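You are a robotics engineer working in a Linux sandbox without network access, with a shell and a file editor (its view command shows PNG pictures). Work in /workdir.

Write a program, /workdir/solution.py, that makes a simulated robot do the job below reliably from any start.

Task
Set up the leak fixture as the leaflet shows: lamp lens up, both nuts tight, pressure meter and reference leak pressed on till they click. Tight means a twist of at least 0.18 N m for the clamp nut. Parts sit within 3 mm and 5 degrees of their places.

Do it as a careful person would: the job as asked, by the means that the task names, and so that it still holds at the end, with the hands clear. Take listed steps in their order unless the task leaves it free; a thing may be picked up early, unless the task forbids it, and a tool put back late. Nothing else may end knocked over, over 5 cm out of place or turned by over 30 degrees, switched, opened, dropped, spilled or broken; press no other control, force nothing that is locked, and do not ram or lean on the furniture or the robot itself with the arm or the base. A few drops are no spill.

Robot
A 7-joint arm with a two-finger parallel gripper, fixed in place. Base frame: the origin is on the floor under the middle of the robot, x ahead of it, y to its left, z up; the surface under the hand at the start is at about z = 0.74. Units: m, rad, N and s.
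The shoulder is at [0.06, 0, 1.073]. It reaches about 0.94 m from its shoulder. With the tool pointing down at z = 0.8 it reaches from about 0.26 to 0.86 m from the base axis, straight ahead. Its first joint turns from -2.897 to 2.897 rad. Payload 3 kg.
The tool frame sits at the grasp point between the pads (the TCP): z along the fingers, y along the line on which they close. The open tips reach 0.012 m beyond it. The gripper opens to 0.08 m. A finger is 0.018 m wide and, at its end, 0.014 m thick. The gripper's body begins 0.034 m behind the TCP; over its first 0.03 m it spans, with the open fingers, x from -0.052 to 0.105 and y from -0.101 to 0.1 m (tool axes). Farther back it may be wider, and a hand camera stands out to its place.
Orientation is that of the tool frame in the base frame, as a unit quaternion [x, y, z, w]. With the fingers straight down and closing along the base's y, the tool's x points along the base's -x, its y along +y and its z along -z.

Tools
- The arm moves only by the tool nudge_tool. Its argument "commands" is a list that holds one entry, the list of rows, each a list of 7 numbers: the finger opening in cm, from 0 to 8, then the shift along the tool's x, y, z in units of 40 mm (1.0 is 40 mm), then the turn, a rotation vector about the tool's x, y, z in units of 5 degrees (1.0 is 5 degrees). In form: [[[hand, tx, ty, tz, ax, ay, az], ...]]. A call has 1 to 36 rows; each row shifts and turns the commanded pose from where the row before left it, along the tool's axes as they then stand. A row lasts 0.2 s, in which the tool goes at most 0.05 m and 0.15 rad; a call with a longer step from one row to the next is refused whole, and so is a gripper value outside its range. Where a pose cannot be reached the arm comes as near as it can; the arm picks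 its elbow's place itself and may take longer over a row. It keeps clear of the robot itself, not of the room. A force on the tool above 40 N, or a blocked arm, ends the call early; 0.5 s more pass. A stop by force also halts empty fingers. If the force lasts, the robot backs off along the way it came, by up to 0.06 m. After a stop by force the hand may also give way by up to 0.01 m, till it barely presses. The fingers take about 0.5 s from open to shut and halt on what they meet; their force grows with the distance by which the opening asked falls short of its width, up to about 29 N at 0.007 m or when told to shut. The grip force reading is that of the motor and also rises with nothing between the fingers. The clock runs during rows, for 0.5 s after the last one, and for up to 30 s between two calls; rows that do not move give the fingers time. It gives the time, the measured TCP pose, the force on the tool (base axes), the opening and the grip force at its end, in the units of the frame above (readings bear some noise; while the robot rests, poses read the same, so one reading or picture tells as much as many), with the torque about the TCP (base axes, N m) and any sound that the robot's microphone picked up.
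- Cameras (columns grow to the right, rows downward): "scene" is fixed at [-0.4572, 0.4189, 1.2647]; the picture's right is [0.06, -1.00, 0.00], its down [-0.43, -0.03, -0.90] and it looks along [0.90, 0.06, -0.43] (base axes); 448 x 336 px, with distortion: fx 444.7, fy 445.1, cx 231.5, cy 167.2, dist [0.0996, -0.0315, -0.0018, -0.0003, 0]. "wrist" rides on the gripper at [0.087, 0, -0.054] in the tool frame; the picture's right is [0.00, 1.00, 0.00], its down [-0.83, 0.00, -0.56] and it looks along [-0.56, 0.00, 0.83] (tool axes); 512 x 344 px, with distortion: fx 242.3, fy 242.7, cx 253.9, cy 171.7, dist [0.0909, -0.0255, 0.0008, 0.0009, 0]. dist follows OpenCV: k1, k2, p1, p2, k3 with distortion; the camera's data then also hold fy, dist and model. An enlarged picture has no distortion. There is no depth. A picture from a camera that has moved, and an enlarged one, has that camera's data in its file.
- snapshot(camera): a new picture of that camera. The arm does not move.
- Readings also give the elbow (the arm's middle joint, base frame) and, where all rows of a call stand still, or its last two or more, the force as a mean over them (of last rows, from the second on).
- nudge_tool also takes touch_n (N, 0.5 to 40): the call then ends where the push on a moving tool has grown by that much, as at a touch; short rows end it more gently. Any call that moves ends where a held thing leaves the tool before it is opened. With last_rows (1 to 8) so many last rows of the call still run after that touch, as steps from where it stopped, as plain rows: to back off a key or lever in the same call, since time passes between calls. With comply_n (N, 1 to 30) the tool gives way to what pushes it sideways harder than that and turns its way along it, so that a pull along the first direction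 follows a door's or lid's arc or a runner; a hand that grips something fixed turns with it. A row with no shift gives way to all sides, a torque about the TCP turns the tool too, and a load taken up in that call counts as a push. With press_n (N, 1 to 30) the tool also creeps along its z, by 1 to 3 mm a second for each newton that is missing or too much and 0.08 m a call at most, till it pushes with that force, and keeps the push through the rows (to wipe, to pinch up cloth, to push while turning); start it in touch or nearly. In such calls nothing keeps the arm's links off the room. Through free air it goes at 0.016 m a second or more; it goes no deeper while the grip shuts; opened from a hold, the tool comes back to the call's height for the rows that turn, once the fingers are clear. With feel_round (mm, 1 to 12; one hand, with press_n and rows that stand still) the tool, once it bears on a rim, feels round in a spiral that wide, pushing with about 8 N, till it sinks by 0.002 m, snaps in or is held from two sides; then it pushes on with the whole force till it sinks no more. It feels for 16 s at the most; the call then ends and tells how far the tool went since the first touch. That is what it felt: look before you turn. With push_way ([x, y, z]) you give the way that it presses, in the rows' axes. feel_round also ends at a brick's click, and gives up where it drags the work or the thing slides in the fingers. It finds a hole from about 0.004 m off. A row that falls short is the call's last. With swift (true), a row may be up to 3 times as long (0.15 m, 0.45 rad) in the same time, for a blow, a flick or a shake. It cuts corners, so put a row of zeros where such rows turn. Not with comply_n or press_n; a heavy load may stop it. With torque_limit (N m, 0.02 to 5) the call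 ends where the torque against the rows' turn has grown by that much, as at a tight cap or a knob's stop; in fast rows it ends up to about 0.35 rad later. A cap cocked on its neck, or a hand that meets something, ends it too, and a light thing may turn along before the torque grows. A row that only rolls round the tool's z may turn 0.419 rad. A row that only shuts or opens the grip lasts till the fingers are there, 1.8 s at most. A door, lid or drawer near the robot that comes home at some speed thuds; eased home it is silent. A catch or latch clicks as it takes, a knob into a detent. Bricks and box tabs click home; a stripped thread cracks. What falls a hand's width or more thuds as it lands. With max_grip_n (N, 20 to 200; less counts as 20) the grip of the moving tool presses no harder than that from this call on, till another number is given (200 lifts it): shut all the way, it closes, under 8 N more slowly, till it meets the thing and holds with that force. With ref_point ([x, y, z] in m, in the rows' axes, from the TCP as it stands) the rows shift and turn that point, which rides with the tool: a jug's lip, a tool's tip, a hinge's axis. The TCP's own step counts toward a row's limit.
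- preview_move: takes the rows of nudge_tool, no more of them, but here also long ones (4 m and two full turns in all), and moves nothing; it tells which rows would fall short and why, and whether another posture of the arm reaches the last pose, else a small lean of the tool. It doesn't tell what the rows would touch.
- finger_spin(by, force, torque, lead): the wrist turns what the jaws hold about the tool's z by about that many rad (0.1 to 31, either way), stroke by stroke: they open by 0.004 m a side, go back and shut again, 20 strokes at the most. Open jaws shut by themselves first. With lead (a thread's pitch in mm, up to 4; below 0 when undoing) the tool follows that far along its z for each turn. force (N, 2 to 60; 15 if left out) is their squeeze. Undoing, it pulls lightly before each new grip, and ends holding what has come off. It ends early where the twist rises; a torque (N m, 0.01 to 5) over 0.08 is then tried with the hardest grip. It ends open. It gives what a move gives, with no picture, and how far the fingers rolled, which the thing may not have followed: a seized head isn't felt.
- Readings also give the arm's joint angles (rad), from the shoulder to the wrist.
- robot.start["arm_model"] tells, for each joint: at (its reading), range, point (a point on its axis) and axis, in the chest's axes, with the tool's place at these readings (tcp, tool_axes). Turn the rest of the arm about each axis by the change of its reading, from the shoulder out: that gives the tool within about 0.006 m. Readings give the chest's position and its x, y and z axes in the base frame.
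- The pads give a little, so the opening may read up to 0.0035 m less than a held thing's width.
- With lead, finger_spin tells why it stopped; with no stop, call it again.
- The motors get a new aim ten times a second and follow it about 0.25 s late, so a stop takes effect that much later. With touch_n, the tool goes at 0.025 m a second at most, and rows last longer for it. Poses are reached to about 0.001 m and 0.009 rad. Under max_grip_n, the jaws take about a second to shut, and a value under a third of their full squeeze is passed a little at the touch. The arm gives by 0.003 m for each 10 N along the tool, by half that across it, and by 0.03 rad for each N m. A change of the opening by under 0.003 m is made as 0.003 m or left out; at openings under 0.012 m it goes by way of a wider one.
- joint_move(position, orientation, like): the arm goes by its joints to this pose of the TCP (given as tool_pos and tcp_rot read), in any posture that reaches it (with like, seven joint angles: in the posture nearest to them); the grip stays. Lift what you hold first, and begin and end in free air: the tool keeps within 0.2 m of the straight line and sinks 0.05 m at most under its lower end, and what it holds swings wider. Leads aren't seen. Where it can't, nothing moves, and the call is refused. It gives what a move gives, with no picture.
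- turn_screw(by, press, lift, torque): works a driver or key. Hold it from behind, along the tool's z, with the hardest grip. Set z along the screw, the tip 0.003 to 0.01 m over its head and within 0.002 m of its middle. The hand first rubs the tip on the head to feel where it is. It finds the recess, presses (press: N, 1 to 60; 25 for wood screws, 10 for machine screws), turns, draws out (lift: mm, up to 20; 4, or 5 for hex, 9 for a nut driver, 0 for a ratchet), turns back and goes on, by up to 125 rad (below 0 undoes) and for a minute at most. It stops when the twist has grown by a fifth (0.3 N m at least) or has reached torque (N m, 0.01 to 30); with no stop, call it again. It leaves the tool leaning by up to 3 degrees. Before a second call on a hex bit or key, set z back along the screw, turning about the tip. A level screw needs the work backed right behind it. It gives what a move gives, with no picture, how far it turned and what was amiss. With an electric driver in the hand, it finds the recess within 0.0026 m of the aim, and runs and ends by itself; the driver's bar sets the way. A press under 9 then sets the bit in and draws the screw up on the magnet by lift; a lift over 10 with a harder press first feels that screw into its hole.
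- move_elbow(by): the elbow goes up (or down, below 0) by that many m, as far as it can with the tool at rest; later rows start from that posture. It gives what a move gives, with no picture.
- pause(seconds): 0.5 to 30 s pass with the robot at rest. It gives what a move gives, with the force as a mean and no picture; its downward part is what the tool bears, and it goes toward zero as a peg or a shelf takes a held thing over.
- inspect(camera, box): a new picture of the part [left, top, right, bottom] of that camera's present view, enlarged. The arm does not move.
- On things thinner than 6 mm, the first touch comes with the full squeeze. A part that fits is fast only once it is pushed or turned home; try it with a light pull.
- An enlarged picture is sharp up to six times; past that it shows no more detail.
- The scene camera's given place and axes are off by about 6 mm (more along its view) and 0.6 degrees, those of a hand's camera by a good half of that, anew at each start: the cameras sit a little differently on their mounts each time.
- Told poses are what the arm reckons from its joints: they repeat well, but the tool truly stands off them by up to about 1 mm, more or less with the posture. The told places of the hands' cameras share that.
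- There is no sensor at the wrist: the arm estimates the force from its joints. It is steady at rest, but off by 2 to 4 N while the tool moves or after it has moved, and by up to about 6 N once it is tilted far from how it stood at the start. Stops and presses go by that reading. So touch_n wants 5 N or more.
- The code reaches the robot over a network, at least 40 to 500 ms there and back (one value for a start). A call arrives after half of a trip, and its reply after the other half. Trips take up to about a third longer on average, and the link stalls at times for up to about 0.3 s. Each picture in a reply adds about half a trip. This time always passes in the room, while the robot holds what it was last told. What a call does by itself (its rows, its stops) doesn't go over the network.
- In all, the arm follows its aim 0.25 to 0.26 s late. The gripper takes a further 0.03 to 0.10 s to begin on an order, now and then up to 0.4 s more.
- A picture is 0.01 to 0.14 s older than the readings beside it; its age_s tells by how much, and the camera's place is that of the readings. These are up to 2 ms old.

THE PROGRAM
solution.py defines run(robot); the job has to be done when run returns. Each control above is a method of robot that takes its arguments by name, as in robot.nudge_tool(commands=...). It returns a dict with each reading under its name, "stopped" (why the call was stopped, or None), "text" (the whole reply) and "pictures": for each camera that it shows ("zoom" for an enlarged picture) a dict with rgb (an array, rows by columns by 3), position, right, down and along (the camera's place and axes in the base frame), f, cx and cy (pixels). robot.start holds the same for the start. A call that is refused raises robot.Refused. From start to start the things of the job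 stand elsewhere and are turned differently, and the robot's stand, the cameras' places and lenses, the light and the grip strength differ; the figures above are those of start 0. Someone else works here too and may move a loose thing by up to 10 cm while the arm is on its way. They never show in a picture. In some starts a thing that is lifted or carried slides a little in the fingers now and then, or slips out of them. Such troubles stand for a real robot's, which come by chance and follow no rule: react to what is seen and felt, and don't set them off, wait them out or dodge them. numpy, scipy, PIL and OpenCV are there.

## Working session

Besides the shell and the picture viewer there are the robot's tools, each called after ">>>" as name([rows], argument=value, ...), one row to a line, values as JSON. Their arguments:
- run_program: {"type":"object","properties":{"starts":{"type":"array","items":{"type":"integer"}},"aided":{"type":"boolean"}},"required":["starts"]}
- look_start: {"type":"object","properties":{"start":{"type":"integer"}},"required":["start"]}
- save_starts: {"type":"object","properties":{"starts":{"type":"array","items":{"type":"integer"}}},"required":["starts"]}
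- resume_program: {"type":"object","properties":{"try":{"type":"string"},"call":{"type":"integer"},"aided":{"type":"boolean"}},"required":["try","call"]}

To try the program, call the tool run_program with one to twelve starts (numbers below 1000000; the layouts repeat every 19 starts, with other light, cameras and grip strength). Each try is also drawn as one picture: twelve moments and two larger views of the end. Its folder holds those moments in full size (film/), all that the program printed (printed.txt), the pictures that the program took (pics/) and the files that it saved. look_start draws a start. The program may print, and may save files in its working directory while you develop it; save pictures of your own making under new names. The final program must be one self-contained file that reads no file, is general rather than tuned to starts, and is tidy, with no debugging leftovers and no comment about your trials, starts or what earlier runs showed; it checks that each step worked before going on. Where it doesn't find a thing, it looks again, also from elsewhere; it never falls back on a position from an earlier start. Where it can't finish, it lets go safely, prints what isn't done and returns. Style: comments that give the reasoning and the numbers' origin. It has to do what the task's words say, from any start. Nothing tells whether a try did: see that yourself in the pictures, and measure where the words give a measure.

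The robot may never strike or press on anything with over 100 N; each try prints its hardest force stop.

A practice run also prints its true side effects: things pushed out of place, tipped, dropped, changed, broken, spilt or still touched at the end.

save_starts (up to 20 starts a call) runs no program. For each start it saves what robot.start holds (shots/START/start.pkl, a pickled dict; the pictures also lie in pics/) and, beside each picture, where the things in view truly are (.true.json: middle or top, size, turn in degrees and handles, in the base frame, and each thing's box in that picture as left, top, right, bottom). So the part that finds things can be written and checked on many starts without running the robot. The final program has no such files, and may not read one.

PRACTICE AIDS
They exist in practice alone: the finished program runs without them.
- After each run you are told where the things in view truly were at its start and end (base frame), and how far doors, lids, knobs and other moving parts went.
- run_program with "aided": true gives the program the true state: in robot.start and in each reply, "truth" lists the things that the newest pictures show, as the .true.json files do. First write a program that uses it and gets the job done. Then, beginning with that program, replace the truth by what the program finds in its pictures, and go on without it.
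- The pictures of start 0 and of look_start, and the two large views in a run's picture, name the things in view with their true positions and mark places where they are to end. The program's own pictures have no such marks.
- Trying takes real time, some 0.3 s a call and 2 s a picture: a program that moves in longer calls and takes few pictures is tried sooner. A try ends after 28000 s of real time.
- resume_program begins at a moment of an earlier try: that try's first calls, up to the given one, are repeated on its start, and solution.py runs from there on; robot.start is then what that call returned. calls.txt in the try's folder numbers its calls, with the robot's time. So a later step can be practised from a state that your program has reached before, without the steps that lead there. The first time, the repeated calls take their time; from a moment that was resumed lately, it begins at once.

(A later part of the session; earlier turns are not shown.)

```bash
cd /workdir && ls && wc -l src/*.py && cat build.sh && cat src/a_geom.py src/e_arm.py
```

```text
__pycache__
build.sh
lib.py
m1.py
m2.py
m3.py
m4.py
m5.py
m6.py
off.py
pics
runs
shots
show.py
solution.py
src
src_old1
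src_old2
start0
t1.py
t2.py
t3.py
t4.py
tmp
   72 src/a_geom.py
  174 src/b_shapes.py
  144 src/b_solids.py
  183 src/c_fit.py
  112 src/d_find.py
  225 src/e_arm.py
  263 src/f_bench.py
  195 src/g_plan.py
  294 src/h_job.py
   52 src/h_run.py
   73 src/y_debug.py
   26 src/z_cal.py
   33 src/z_cal2.py
    6 src/z_dev.py
   30 src/z_survey.py
 1882 total
#!/bin/bash
# build.sh [dev file]  : with a dev file, keeps the debug lines
cd /workdir
if [ -n "$1" ]; then cat src/[a-h]*.py src/y_debug.py src/$1 > solution.py
else cat src/[a-h]*.py | grep -v '#D$' > solution.py; fi
python3 -m py_compile solution.py
import copy
import itertools
from dataclasses import dataclass
from functools import partial

import cv2
import numpy as np
from scipy.ndimage import gaussian_filter1d
from scipy.spatial.transform import Rotation

# ---------------------------------------------------------------------------
# Geometry. Lengths are millimetres and angles degrees throughout; the robot's
# metres are converted where they come in and go out. Poses are 4 x 4 matrices.
# ---------------------------------------------------------------------------

UP = np.array([0.0, 0.0, 1.0])


def shift(x=0.0, y=0.0, z=0.0):
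    pose = np.eye(4)
    pose[:3, 3] = x, y, z
    return pose


def turn(x=0.0, y=0.0, z=0.0):
    """The pose of a rotation vector."""
    pose = np.eye(4)
    pose[:3, :3] = Rotation.from_rotvec([x, y, z], degrees=True).as_matrix()
    return pose


def step(six):
    """The pose of three shifts and a rotation vector."""
    return shift(*six[:3]) @ turn(*six[3:])


def six_of(pose):
    return np.r_[pose[:3, 3], Rotation.from_matrix(pose[:3, :3]).as_rotvec(degrees=True)]


def inv(pose):
    return np.linalg.inv(pose)


def apply(pose, points):
    return np.asarray(points, float) @ pose[:3, :3].T + pose[:3, 3]


def unit(vectors):
    return vectors / np.maximum(np.linalg.norm(vectors, axis=-1, keepdims=True), 1e-9)


def bearing(vector):
    return np.degrees(np.arctan2(vector[1], vector[0]))


def heading(angle):
    return np.array([np.cos(np.radians(angle)), np.sin(np.radians(angle)), 0.0])


def wrap(angle, period=360.0):
    return (angle + period / 2) % period - period / 2


def tilt_of(pose):
    """How far the z axis of a pose leans from upright."""
    return np.degrees(np.arccos(np.clip(pose[2, 2], -1, 1)))


def gap(a, b):
    """The level distance between two poses."""
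    return np.linalg.norm(a[:2, 3] - b[:2, 3])


# ---------------------------------------------------------------------------
# The arm.
# ---------------------------------------------------------------------------

FINGERS_DOWN = np.diag([-1.0, 1.0, -1.0, 1.0])
PITCH = 1.25  # of the M8 studs
GIVE = 0.3  # mm per newton along the tool, half of it across (from the robot's description)


def hand(facing, pitch=0.0):
    """Fingers down, the camera looking toward a bearing; pitch swings the fingers that way and the camera down."""
    return turn(z=facing) @ turn(y=-pitch) @ FINGERS_DOWN


def raised(pose, height):
    return shift(z=height) @ pose


def joined(row):
    """The pose of a position, a lean and a bearing."""
    return shift(*row[:3]) @ turn(*row[3:6]) @ hand(row[6])


def lengths(steps):
    """Of steps in position, lean and bearing. A row may go 50 mm and 8.6 degrees; a degree counts as 4 mm."""
    swing = np.linalg.norm(steps[..., 3:6], axis=-1) + np.abs(steps[..., 6])
    return np.maximum(np.linalg.norm(steps[..., :3], axis=-1), 4 * swing)


class Trouble(Exception):
    """A step went wrong in a way that calls for looking again and starting it over."""


class Failure(Exception):
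    """The job can't be finished."""


class Arm:
    def __init__(self, robot):
        self.robot = robot
        self.clicked = False
        self.read(robot.start)
        self.aim = self.pose  # rows add up on the commanded pose, not on the measured one
        self.jaws = 80.0
        model = robot.start['arm_model']
        self.zero_pose, self.zero_joints = self.pose, np.array(model['at'])
        self.limits = np.array(model['range'])
        self.axes = unit(np.array(model['axis']))
        self.pivots = 1000 * (np.array(model['point']) + robot.start['chest position'])
        self.shoulder = self.pivots[0]
        self.lens = robot.start['pictures']['wrist']
        self.scene = robot.start['pictures']['scene']  #D
        self.camera = inv(self.pose) @ camera_pose(self.lens)  # as told, in the tool frame
        self.camera_samples = []
        self.mount = np.eye(4)  # from the told camera to the true one
        self.mount_doubt = 5.0

    def read(self, reply):
        self.pose = shift(*(1000 * np.array(reply['tool_pos'])))
        self.pose[:3, :3] = Rotation.from_quat(reply['tcp_rot']).as_matrix()
        self.joints = np.array(reply['joint angles'])
        self.opening = 1000 * reply['opening']
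        self.force = np.array(reply['force'])
        self.clicked |= any(line.startswith('heard') and ('snap' in line or 'click' in line)
                            for line in reply.get('text', '').splitlines())
        self.reply = reply
        return reply

    # -- kinematics

    def chain(self, joints):
        """The tool's pose, and each joint's pivot and axis, at these joint angles."""
        turns = Rotation.from_rotvec(self.axes * (joints - self.zero_joints)[:, None]).as_matrix()
        pose, pivots, axes = np.eye(4), [], []
        for rotation, pivot, axis in zip(turns, self.pivots, self.axes):
            pivots.append(pose[:3, :3] @ pivot + pose[:3, 3])
            axes.append(pose[:3, :3] @ axis)
            link = np.eye(4)
            link[:3, :3], link[:3, 3] = rotation, pivot - rotation @ pivot
            pose = pose @ link
        return pose @ self.zero_pose, np.array(pivots), np.array(axes)

    def outward(self, point):
        return bearing(point - self.shoulder)

    def radius(self, point):
        return np.linalg.norm((point - self.shoulder)[:2])

    def split(self, pose):
        """A tool pose as position, lean and bearing, the bearing counted the way that the last joint can turn."""
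        across = np.cross(-UP, pose[:3, 2])
        lean = unit(across) * np.degrees(np.arctan2(np.linalg.norm(across), -pose[2, 2]))
        middle = self.outward(pose[:3, 3]) - np.degrees(self.limits[6].mean())
        facing = middle + wrap(bearing(-(turn(*-lean) @ pose)[:3, 0]) - middle)
        return np.r_[pose[:3, 3], lean, facing]

    def posture(self, pose, margin=0.12):
        """Joint angles for a pose with the elbow up, or None if one is within `margin` rad of a limit."""
        out = self.outward(pose[:3, 3])
        joints = np.array([np.radians(out), 0.5, 0.0, 1.7, 0.0, 0.9, np.radians(out - self.split(pose)[6])])
        for _ in range(40):
            tool, pivots, axes = self.chain(joints)
            twist = Rotation.from_matrix(pose[:3, :3] @ tool[:3, :3].T).as_rotvec()
            error = np.r_[pose[:3, 3] - tool[:3, 3], 300 * twist]  # a radian weighs as 300 mm
            if np.linalg.norm(error) < 0.5:
                inside = (joints > self.limits[:, 0] + margin) & (joints < self.limits[:, 1] - margin)
                return joints if inside.all() else None
            slopes = np.hstack([np.cross(axes, tool[:3, 3] - pivots), 300 * axes]).T
            slopes[:, 2] *= 0.3  # spare the third joint, which swings the elbow sideways
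            change = slopes.T @ np.linalg.solve(slopes @ slopes.T + 25 * np.eye(6), error)
            change[2] *= 0.3
            joints = joints + change / max(1.0, np.abs(change).max() / 0.4)
            joints[3] = max(joints[3], 0.55)  # the elbow is straight at 0.47 rad and loses control near there
        return None

    # -- moving

    def between(self, start, goal, spacing):
        """Poses along the straight way between two, as `split` gives them; a degree counts as 4 mm."""
        a, b = self.split(start), self.split(goal)
        return np.linspace(a, b, int(lengths(b - a) / spacing) + 2)

    def nudge(self, poses, **options):
        """One call, a row for each pose. True if the tool got to the last one."""
        rows, last = [], self.aim
        for pose in poses:
            rows.append([self.jaws / 10, *(six_of(inv(last) @ pose) / [40, 40, 40, 5, 5, 5]).tolist()])
            last = pose
        reply = self.read(self.robot.nudge_tool(commands=[rows], **options))
        # The commanded pose is not told, and stops and presses shift it. Where the tool is farther
        # from its aim than friction and load explain, take the aim to be where the tool is.
        error = six_of(inv(last) @ self.pose)
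        off, askew = np.linalg.norm(error[:3]) - GIVE * np.linalg.norm(self.force), np.linalg.norm(error[3:])
        self.aim = self.pose if reply['stopped'] or off > 1.2 or askew > 1.2 else last
        if self.aim is not last: log('stop', error.round(1), self.force)  #D
        if 'left the tool' in (reply['stopped'] or ''):
            raise Trouble('it slipped out of the fingers')
        return not reply['stopped'] and off < 8 and askew < 4

    def follow(self, path, pace, **options):
        """Go along a path of `split` poses, at most `pace` mm a row, easing in and out."""
        along = np.r_[0, np.cumsum(lengths(np.diff(path, axis=0)))]
        count = int(1.3 * along[-1] / pace) + 1
        even = np.arange(1, count + 1) / count
        marks = along[-1] * (even - 0.3 * np.sin(2 * np.pi * even) / (2 * np.pi))
        poses = [joined(row) for row in np.transpose([np.interp(marks, along, column) for column in path.T])]
        return all(self.nudge(poses[k:k + 36], **options) for k in range(0, count, 36))

    def move(self, goal, pace=32.0, **options):
        return self.follow(self.between(self.aim, goal, 1e4), pace, **options)

    def line_up(self, goal, tolerance, tries):
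        """Friction leaves the tool up to 1 mm off its aim, differently after each move. Aim past the
        goal by the error, till that is within the tolerances along the base's axes."""
        for _ in range(tries):
            self.look(self.pose[None, :3, 3])
            error = (goal - self.pose)[:3, 3]
            log('line_up', error.round(2))  #D
            if np.linalg.norm(error / tolerance) < 1:
                return
            self.move(shift(*error) @ self.aim)

    def press(self, newtons, distance):
        """Creep down by up to about this far till the tool pushes with a force, giving way sideways to what guides it."""
        for rows in (int(distance / 3) + 6, 8, 8):  # it goes some 3 mm a row
            self.nudge([self.aim] * rows, press_n=newtons, push_way=(-UP @ self.aim[:3, :3]).tolist(), comply_n=5)
            if not self.reply['stopped']:  # the aim has crept on, and stays ahead by what the arm gives
                along = self.pose[:3, 2] * (self.pose[:3, 2] @ self.force)
                self.aim = shift(*-GIVE * (self.force + along) / 2) @ self.pose
            if self.force[2] > 0.7 * newtons:
                return

    def spin(self, torque):
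        """Screw on with the fingers, following the thread. Gives how far they rolled, and whether the torque was reached."""
        reply = self.read(self.robot.finger_spin(by=31, force=15, torque=torque, lead=PITCH))
        self.aim, self.jaws = self.pose, self.opening
        return reply['fingers rolled'], 'rose to the torque' in (reply['stopped'] or '')

    def unload(self):
        """Take the aim back to where the tool stands, so that it doesn't spring forward when the jaws open."""
        self.move(self.pose, 8.0)

    def set_jaws(self, opening, **options):
        self.jaws = float(np.clip(opening, 0, 80))
        self.nudge([self.aim], **options)

    # -- looking

    def look(self, points=None):
        """A picture enlarged round these points, or the whole view. It also tells the tool's pose
        to 0.1 mm, which is finer than the readings do."""
        size = np.array(self.lens['rgb'].shape[1::-1], float)
        middle, half = size / 2, size / 2
        if points is not None:
            local = apply(inv(self.pose @ self.camera @ self.mount), points)
            flat = local[:, :2] / np.maximum(local[:, 2:], 20.0)
            flat *= 1 + self.lens['dist'][0] * np.minimum(np.sum(flat ** 2, 1, keepdims=True), 1.0)
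            pixels = np.clip(flat * self.lens['f'] + [self.lens['cx'], self.lens['cy']], 0, size)
            half = size / 2 * np.clip(np.max(np.ptp(pixels, axis=0) / size), 0.2, 1.0)
            middle = np.clip((pixels.min(0) + pixels.max(0)) / 2, half, size - half)
        box = np.clip(np.round([middle - half, middle + half]), 0, size).astype(int).ravel().tolist()
        data = self.robot.inspect(camera='wrist', box=box)['pictures']['zoom']
        if len(self.camera_samples) < 8:  # the readings' noise averages out of the camera's told place
            self.camera_samples.append(six_of(inv(self.pose) @ camera_pose(data)))
            self.camera = step(np.mean(self.camera_samples, 0))
        self.pose = camera_pose(data) @ inv(self.camera)
        picture = Picture(data, self.pose, self.opening)
        picture.correct(self.mount, self.mount_doubt)
        return picture

    def calibrate(self):
        """Find how the camera sits on the hand from where it shows the fingers. True if they were clear to see."""
        pictures = []
        for _ in range(2):
            pictures.append(self.look(apply(self.pose, box_corners([[-9, -60, -24], [9, 60, 14]]))))
            pictures[-1].clear[:] = 1
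        outline = finger_outline(self.opening)
        # The mount is said to be off by 3 to 4 mm and a third of a degree.
        x, score = solve(lambda eye: outline, pictures, lambda x: [inv(self.camera @ step(x))] * 2,
                         [4, 4, 4, 0.5, 0.5, 0.5], [9, 7, 5, 3, 2, 1, 0.6, 0.4, 0.4])
        if score > 0.75:
            self.mount, self.mount_doubt = step(x), 1.2
        return score > 0.75
```

```bash
cd /workdir && cat src/h_job.py src/h_run.py
```

```text
# ---------------------------------------------------------------------------
# Taking parts and putting them in place.
# ---------------------------------------------------------------------------

HOVER = 60.0  # from this far above its grip, the camera sees a part whole, clear of the fingers
TIGHT = 0.3   # N m: well over the 0.18 asked for, and under the 0.45 at which the fingers slip


class Hands:
    def __init__(self, bench):
        self.bench, self.arm, self.planner = bench, bench.arm, Planner(bench)
        self.thing = self.hold = None  # what is in the fingers, and its pose in the tool frame
        self.rest = None               # how that lay on the mat

    def install(self, place):
        """Fit the part that belongs in a place. False if it only had to be laid ready for that."""
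        return self.fetch(place) and self.put_in(place)

    def is_holding(self):
        return self.thing is not None and self.arm.opening > self.thing.kind.width / 2

    def recover(self, place):
        """Get the hand empty and into the clear."""
        if self.is_holding():
            return self.lay_aside(place)
        if self.thing is not None:
            self.thing.pose = self.arm.pose @ self.hold
            self.bench.forget(self.thing)
            self.thing = self.hold = None
        self.arm.move(raised(self.arm.pose, 50), 12.0)

    def withdraw(self):
        """End with an empty hand, well above the work. What is still held is lowered till it rests."""
        arm, bench = self.arm, self.bench
        if self.is_holding():
            arm.move(raised(arm.pose, bench.table - arm.pose[2, 3]), 4.0, touch_n=6)
            self.let_go()
        arm.move(raised(arm.pose, 50), 12.0)
        arm.jaws = 80.0
        bench.travel(bench.station(arm.outward(arm.pose[:3, 3]), 420))

    # -- taking

    def fetch(self, place):
        """Take a part for a place. Where it lies badly for that, lay it elsewhere instead and return False."""
        things = self.bench.loose(place.kind)
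        for goal in (place, None):
            grip, cost, thing = min(((*self.planner.grip(thing, goal), thing) for thing in things), key=lambda plan: plan[1])
            if grip is not None:
                dbg('plan', thing.kind.name, goal is not None, grip.family, grip.skew, round(cost), 'r', round(self.arm.radius(thing.middle())))  #D
                self.take(thing, grip)
                if goal is None:
                    self.lay_aside(place)
                return goal is not None
        self.draw_near(things[0])
        return False

    def draw_near(self, thing):
        """No grip reaches the part: press the shut fingertips on its top and draw it over the mat."""
        arm, bench = self.arm, self.bench
        tool, way = self.planner.draw(thing)
        arm.jaws, planned = 0.0, thing.pose
        bench.travel(raised(tool, HOVER))
        bench.note(arm.look())
        if not bench.gauge(thing) or gap(thing.pose, planned) > 10:
            raise Trouble('it is not where it was')
        arm.move(raised(thing.pose @ inv(planned) @ tool, 6), 12.0)
        arm.press(8, 6)
        snap('drag0')  #D
        arm.nudge([shift(*part * way) @ arm.aim for part in np.linspace(0, 1, 21)[1:]], press_n=8,
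                  push_way=(-UP @ arm.aim[:3, :3]).tolist())
        snap('drag1')  #D
        dbg('drawn', way.round(), arm.force, tail())  #D
        arm.aim = arm.pose
        arm.move(raised(arm.pose, HOVER), 12.0)
        thing.pose = shift(*way) @ thing.pose
        bench.gauge(thing)

    def take(self, thing, grip):
        arm, bench, kind = self.arm, self.bench, thing.kind
        planned, arm.jaws = thing.pose, grip.opening
        self.planner.tried.append(grip.tool)
        bench.travel(raised(grip.tool, HOVER))
        bench.note(arm.look())
        if not bench.gauge(thing):
            raise Trouble('it is not where it was')
        change = thing.pose @ inv(planned)
        if kind.period < 180 and tilt_of(planned) < 45:  # round, or as good as: keep the hand's bearing
            change = shift(*(thing.pose - planned)[:3, 3])
        tool = change @ grip.tool
        error = six_of(inv(grip.tool) @ tool)
        if (np.linalg.norm(error[:3]) > 15 or np.linalg.norm(error[3:]) > 12
                or bench.room(tool, kind.width, grip.opening, thing, 6.0 * (kind is RING)) < 4):
            raise Trouble('it has to be taken another way')
        closed = change @ grip.tool @ grip.hold  # where it will be once the jaws have shut
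        if kind is RING:
            self.straddle(tool, closed, thing)
        else:
            self.descend(tool, thing)
        self.thing, self.rest, thing.rest = thing, thing.rest, None
        self.hold = inv(arm.pose) @ (closed if grip.skew or kind is RING else thing.pose)
        arm.clicked = False
        arm.set_jaws(0, max_grip_n=20 if kind is RING else 200)
        dbg('closed', round(arm.opening, 1), arm.reply['grip_force'], arm.force)  #D
        if abs(arm.opening + 0.7 - kind.width) > min(3.0, kind.width / 2):  # the pads give a little
            thing.rest, self.thing = self.rest, None
            arm.set_jaws(grip.opening)
            raise Trouble('the fingers did not shut on it')
        arm.move(raised(arm.aim, 12), 6.0)
        if not self.gauge_hold():
            raise Trouble('it sits badly in the fingers')

    def descend(self, tool, thing):
        """Come down round a part, and centre on it by a last look."""
        arm = self.arm
        arm.move(raised(tool, 26), 16.0)
        if not arm.move(tool, 4.0, touch_n=8) and arm.pose[2, 3] > tool[2, 3] + 2.5:
            raise Trouble('the fingers met something')
        picture = arm.look(surround(thing.solids(), 8))
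        outline = unhidden(thing.kind.outline, thing.pose, self.bench.solids(but=thing))
        pose, score = fit(outline, [picture], thing.pose, [2, 2, 0.5, 0, 0, 2 if thing.kind.period else 0])
        log('close', (pose - thing.pose)[:3, 3].round(2), six_of(inv(tool) @ arm.pose).round(2), round(score, 2))  #D
        if score > SURE:
            error = (tool - arm.pose + pose - thing.pose)[:3, 3]
            thing.pose = pose
            if abs(error @ tool[:3, 0]) > 1.5 or abs(error[2]) > 1.2:
                arm.move(shift(*error) @ arm.aim)
        elif score < SURE / 2:
            raise Trouble('it is not between the fingers')

    def straddle(self, tool, closed, ring):
        """Get a finger on each side of the ring's wall, draw that aside, and go deeper if there is room."""
        arm = self.arm
        start = shift(*(ring.pose - closed)[:3, 3]) @ tool
        inner = min((Solid(*box).at(start) for box in finger_boxes(13, 13)[::2]), key=lambda tip: gap(tip.pose, ring.pose))
        above = max(0.0, ring.pose[2, 3] + 1.5 - inner.points()[:, 2].min()) * (gap(start, tool) > 1)
        arm.move(raised(start, above + 8), 12.0)
        arm.line_up(raised(start, above + 8), [1.5, 1.5, 1.0], 2)
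        arm.move(raised(arm.aim, -8), 2.0, touch_n=6)
        arm.move(shift(*(tool - start)[:3, 3]) @ arm.aim, 4.0)
        arm.move(raised(arm.aim, -above), 1.5, touch_n=6)

    def gauge_hold(self):
        """Measure how the part sits in the fingers, where it may have slid and swung. False if that isn't clear."""
        arm, kind = self.arm, self.thing.kind
        picture = arm.look(surround(placed(kind.solids, arm.pose @ self.hold), 10))
        self.thing.pose = guess = arm.pose @ self.hold
        pads = arm.pose @ shift(z=PAD)
        best = SURE
        for swings, reach in (((0,), 1.5), (range(-20, 21, 4), 9.0)):
            spins = range(-10, 10, 2) if kind is NUT else (0,)
            poses = [pads @ turn(y=swing) @ inv(pads) @ guess @ turn(z=spin) for swing in swings for spin in spins]
            pose = search(kind.outline, [picture], poses, grid(reach, reach / 9, pads[:3, 0], pads[:3, 2]), reach / 12)
            about = shift(*pose[:3, 3]) @ turn(*six_of(pads)[3:]) if kind is RING else pads
            pose, score = fit(kind.outline, [picture], pose, [2, 2, 2, 2, 3, 2 if kind.period else 0], 3.0, about)
            log('hold', (inv(arm.pose) @ pose)[:3, 3].round(2), six_of(inv(pads) @ pose @ inv(guess) @ pads).round(2), round(score, 2), round(arm.opening, 1))  #D
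            if score > best:
                best, self.thing.pose, self.hold = score, pose, inv(arm.pose) @ pose
            if best > CERTAIN:
                break
        dbg('hold', round(best, 2), six_of(inv(pads) @ self.thing.pose @ inv(guess) @ pads).round(1)) if best < CERTAIN or np.abs(six_of(inv(pads) @ self.thing.pose @ inv(guess) @ pads)).max() > 2.5 else 0  #D
        return best > SURE

    # -- putting

    def carry(self, pose):
        self.bench.travel(pose @ inv(self.hold), placed(self.thing.kind.solids, self.hold), self.thing, 24.0)
        return self.gauge_hold()

    def let_go(self):
        arm, thing = self.arm, self.thing
        arm.unload()
        thing.pose = arm.pose @ self.hold
        self.thing = self.hold = None
        arm.set_jaws(thing.kind.width + 10)
        arm.move(raised(arm.aim, 45), 12.0)

    def lay_aside(self, place):
        """Set the held part down on the mat."""
        arm, bench, thing = self.arm, self.bench, self.thing
        rest = UPRIGHT if self.rest is None or thing.kind is RING else self.rest
        pose = self.planner.spare_spot(thing, self.hold, rest, place)
        self.carry(raised(pose, FLOOR))
        bench.note(arm.look())
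        if clearance(placed(thing.kind.solids, pose), bench.solids(but=thing), 20.0) < 20:
            raise Trouble('something has come in the way')
        arm.move(raised(pose, 9) @ inv(self.hold), 12.0)
        arm.move(raised(pose, -4) @ inv(self.hold), 2.0, touch_n=6)
        self.let_go()
        thing.pose, thing.rest = pose, rest
        bench.gauge(thing)

    def put_in(self, place):
        """Carry the held part over its place, measure both again there, fit it, and see that it sits right."""
        bench, thing = self.bench, self.thing
        for _ in range(3):
            yaw = self.planner.delivery(thing, self.hold, place)[0]
            if yaw is None or not self.carry(raised(bench.seat(place) @ turn(z=yaw), place.lead + 14)):
                raise Trouble('it sits badly in the fingers')
            bench.gauge_fixture([2, 2, 1.5, 0.3, 0.3, 0.4])
            home = bench.seat(place) @ turn(z=yaw)
            if self.hook(place, home) if thing.kind is RING else self.insert(place, home):
                break
        else:
            raise Trouble('it does not go home')
        self.let_go()
        if not self.check(thing, bench.fixture @ place.seat @ turn(z=yaw)):
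            raise Trouble('it does not sit right')
        thing.place = place
        return True

    def line_up(self, pose, tolerance, tries):
        tool = pose @ inv(self.hold)
        self.arm.move(tool, 6.0)
        self.arm.line_up(tool, [tolerance, tolerance, 2.0], tries)

    def insert(self, place, home):
        """Press the part home along its guides, whose tapers lead it in from 1.5 to 2.5 mm off. True if it got there."""
        arm, clicks = self.arm, place.kind in (METER, LEAK)
        self.line_up(raised(home, place.lead + 2), 0.7, 4)
        log('free', arm.force)  #D
        arm.press(9 if place.kind is NUT else 12, place.lead + 2)
        self.gauge_hold()
        entered = self.thing.pose[2, 3] < home[2, 3] + (place.lead / 2 if clicks else place.play + 3.5)
        dbg('in', self.report(home), arm.force)  #D
        for newtons in (24, 30) if clicks and entered else ():  # the couplings click at 15 to 20 N
            if not arm.clicked:
                arm.press(newtons, 0)
                dbg('pressed', arm.force, arm.clicked)  #D
        return entered and (arm.clicked or not clicks)

    def hook(self, place, home):
        """The inner finger can't pass the collar's rim. So dip the ring's far side over the collar, come down till
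        that finger touches the rim, draw the far side snug, and let the ring fall the rest of the way."""
        arm, toward = self.arm, turn(z=bearing((inv(self.hold) @ shift(z=PAD))[:3, 3]))
        lowest = min(Solid(*box).at(inv(self.hold)).points()[:, 2].min() for box in finger_boxes(4, 4)) - 1
        tilt = 4.0 - lowest  # a degree lowers the far side by a millimetre: it goes 4 mm under the fingertips
        tilted = home @ toward @ shift(x=-1.5) @ turn(y=-tilt) @ inv(toward)
        self.line_up(raised(tilted, place.lead + tilt / 2 + 2.5), 0.7, 5)
        arm.move(raised(arm.aim, -9), 1.5, touch_n=6)
        arm.move(raised(shift(*2.7 * (home @ toward)[:3, 0]) @ arm.pose, 0.5), 1.0)
        self.gauge_hold()  #D
        dbg('hook', round(tilt, 1), self.report(home))  #D
        return True

    def check(self, thing, home):
        """Measure a part that has been let go. True if it sits well within what the task allows."""
        picture = self.arm.look(surround(placed(thing.kind.solids, home), 15))
        thing.pose, score = self.bench.refit(thing, picture, [home, thing.pose])
        dbg('PLACED', thing.kind.name, self.report(home, thing), round(score, 2))  #D
        if score < SURE and thing.kind in (METER, LEAK):  # its click has told
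            thing.pose = home
        elif score < 0.45:
            self.bench.forget(thing)
            return False
        error = six_of(inv(home) @ thing.pose)
        if thing.kind is NUT:  # it goes down till its thread bites
            error[2] /= 2
        return np.linalg.norm(error[:3]) < 2.4 and tilt_of(inv(home) @ thing.pose) < 4

    def report(self, home, thing=None):  #D
        pose = (thing or self.thing).pose  #D
        facing = turn(z=self.arm.split(self.arm.pose)[6])  #D
        return np.r_[(pose - home)[:3, 3] @ facing[:3, :3], six_of(inv(facing) @ pose @ inv(home) @ facing)[3:]].round(1)  #D

    # -- screwing

    def tighten(self, place):
        """Run a nut down with the fingers and tighten it. True if it then bears on the bar."""
        arm, bench = self.arm, self.bench
        nut = next(thing for thing in bench.things if thing.place is place)
        stud = np.r_[place.seat[:2, 3], BAR_SEAT + 15.2]

        def grip():
            return shift(*apply(bench.fixture, stud)[:2], nut.pose[2, 3] + 19.5) @ hand(arm.outward(nut.middle()))

        arm.jaws = 42.0
        bench.travel(raised(grip(), 32))
        bench.gauge_fixture([2, 2, 1.5, 0.3, 0.3, 0.4])
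        for _ in range(6):  # the thread takes six turns, a call about three
            arm.move(grip(), 5.0)
            arm.line_up(grip(), [0.7, 0.7, 1.5], 3)
            rolled, tight = arm.spin(TIGHT)
            nut.pose = raised(nut.pose, -rolled / (2 * np.pi) * PITCH)
            pose, score = bench.refit(nut, arm.look(surround(nut.solids(), 8)), [nut.pose])
            nut.pose = pose if score > SURE else nut.pose
            height = nut.pose[2, 3] - apply(bench.fixture, stud)[2]
            dbg('spun', rolled, tight, round(height, 1), round(score, 2), tail())  #D
            if tight:
                break
        arm.move(raised(arm.aim, 40), 12.0)
        return tight and height < 1.5


# ---------------------------------------------------------------------------
# The job.
# ---------------------------------------------------------------------------

TRIES = 10


def steps_of(hands):
    """The leaflet's steps in their order: a name, the place it concerns, and a function that tells if it worked."""
    steps = [('find the base plate and the parts', None, hands.bench.explore)]
    for place in PLACES:
        steps.append((f'fit the {place.name}', place, partial(hands.install, place)))
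        if place is NUT_PLACES[-1]:  # the second nut settles the bar, so the first is gone over again
            steps += [(f'{verb} the {nut.name}', nut, partial(hands.tighten, nut))
                      for verb, nut in zip(('tighten', 'tighten', 'retighten'), NUT_PLACES * 2)]
    return steps


def persist(hands, name, place, action):
    """Do a step, starting it over whenever something goes wrong."""
    troubled = False
    for _ in range(TRIES):
        try:
            if troubled:
                hands.recover(place)
            troubled = False
            if action():
                return
        except (Trouble, hands.arm.robot.Refused) as trouble:
            print(f'{name}: {trouble}')
            dbg('TROUBLE', trouble)  #D
            troubled = True
    raise Failure(f'{TRIES} tries came to nothing')


def run(robot):
    hands = Hands(Bench(Arm(robot)))
    steps = steps_of(hands)
    try:
        while steps:
            persist(hands, *steps[0])
            steps.pop(0)
        print('The fixture is set up.')
    except Failure as failure:
        print(f'Stopped: {failure}. Not done: {"; ".join(name for name, _, _ in steps)}.')
    for _ in range(3):
        try:
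            return hands.withdraw()
        except (Trouble, robot.Refused) as trouble:
            print(f'withdraw: {trouble}')
```

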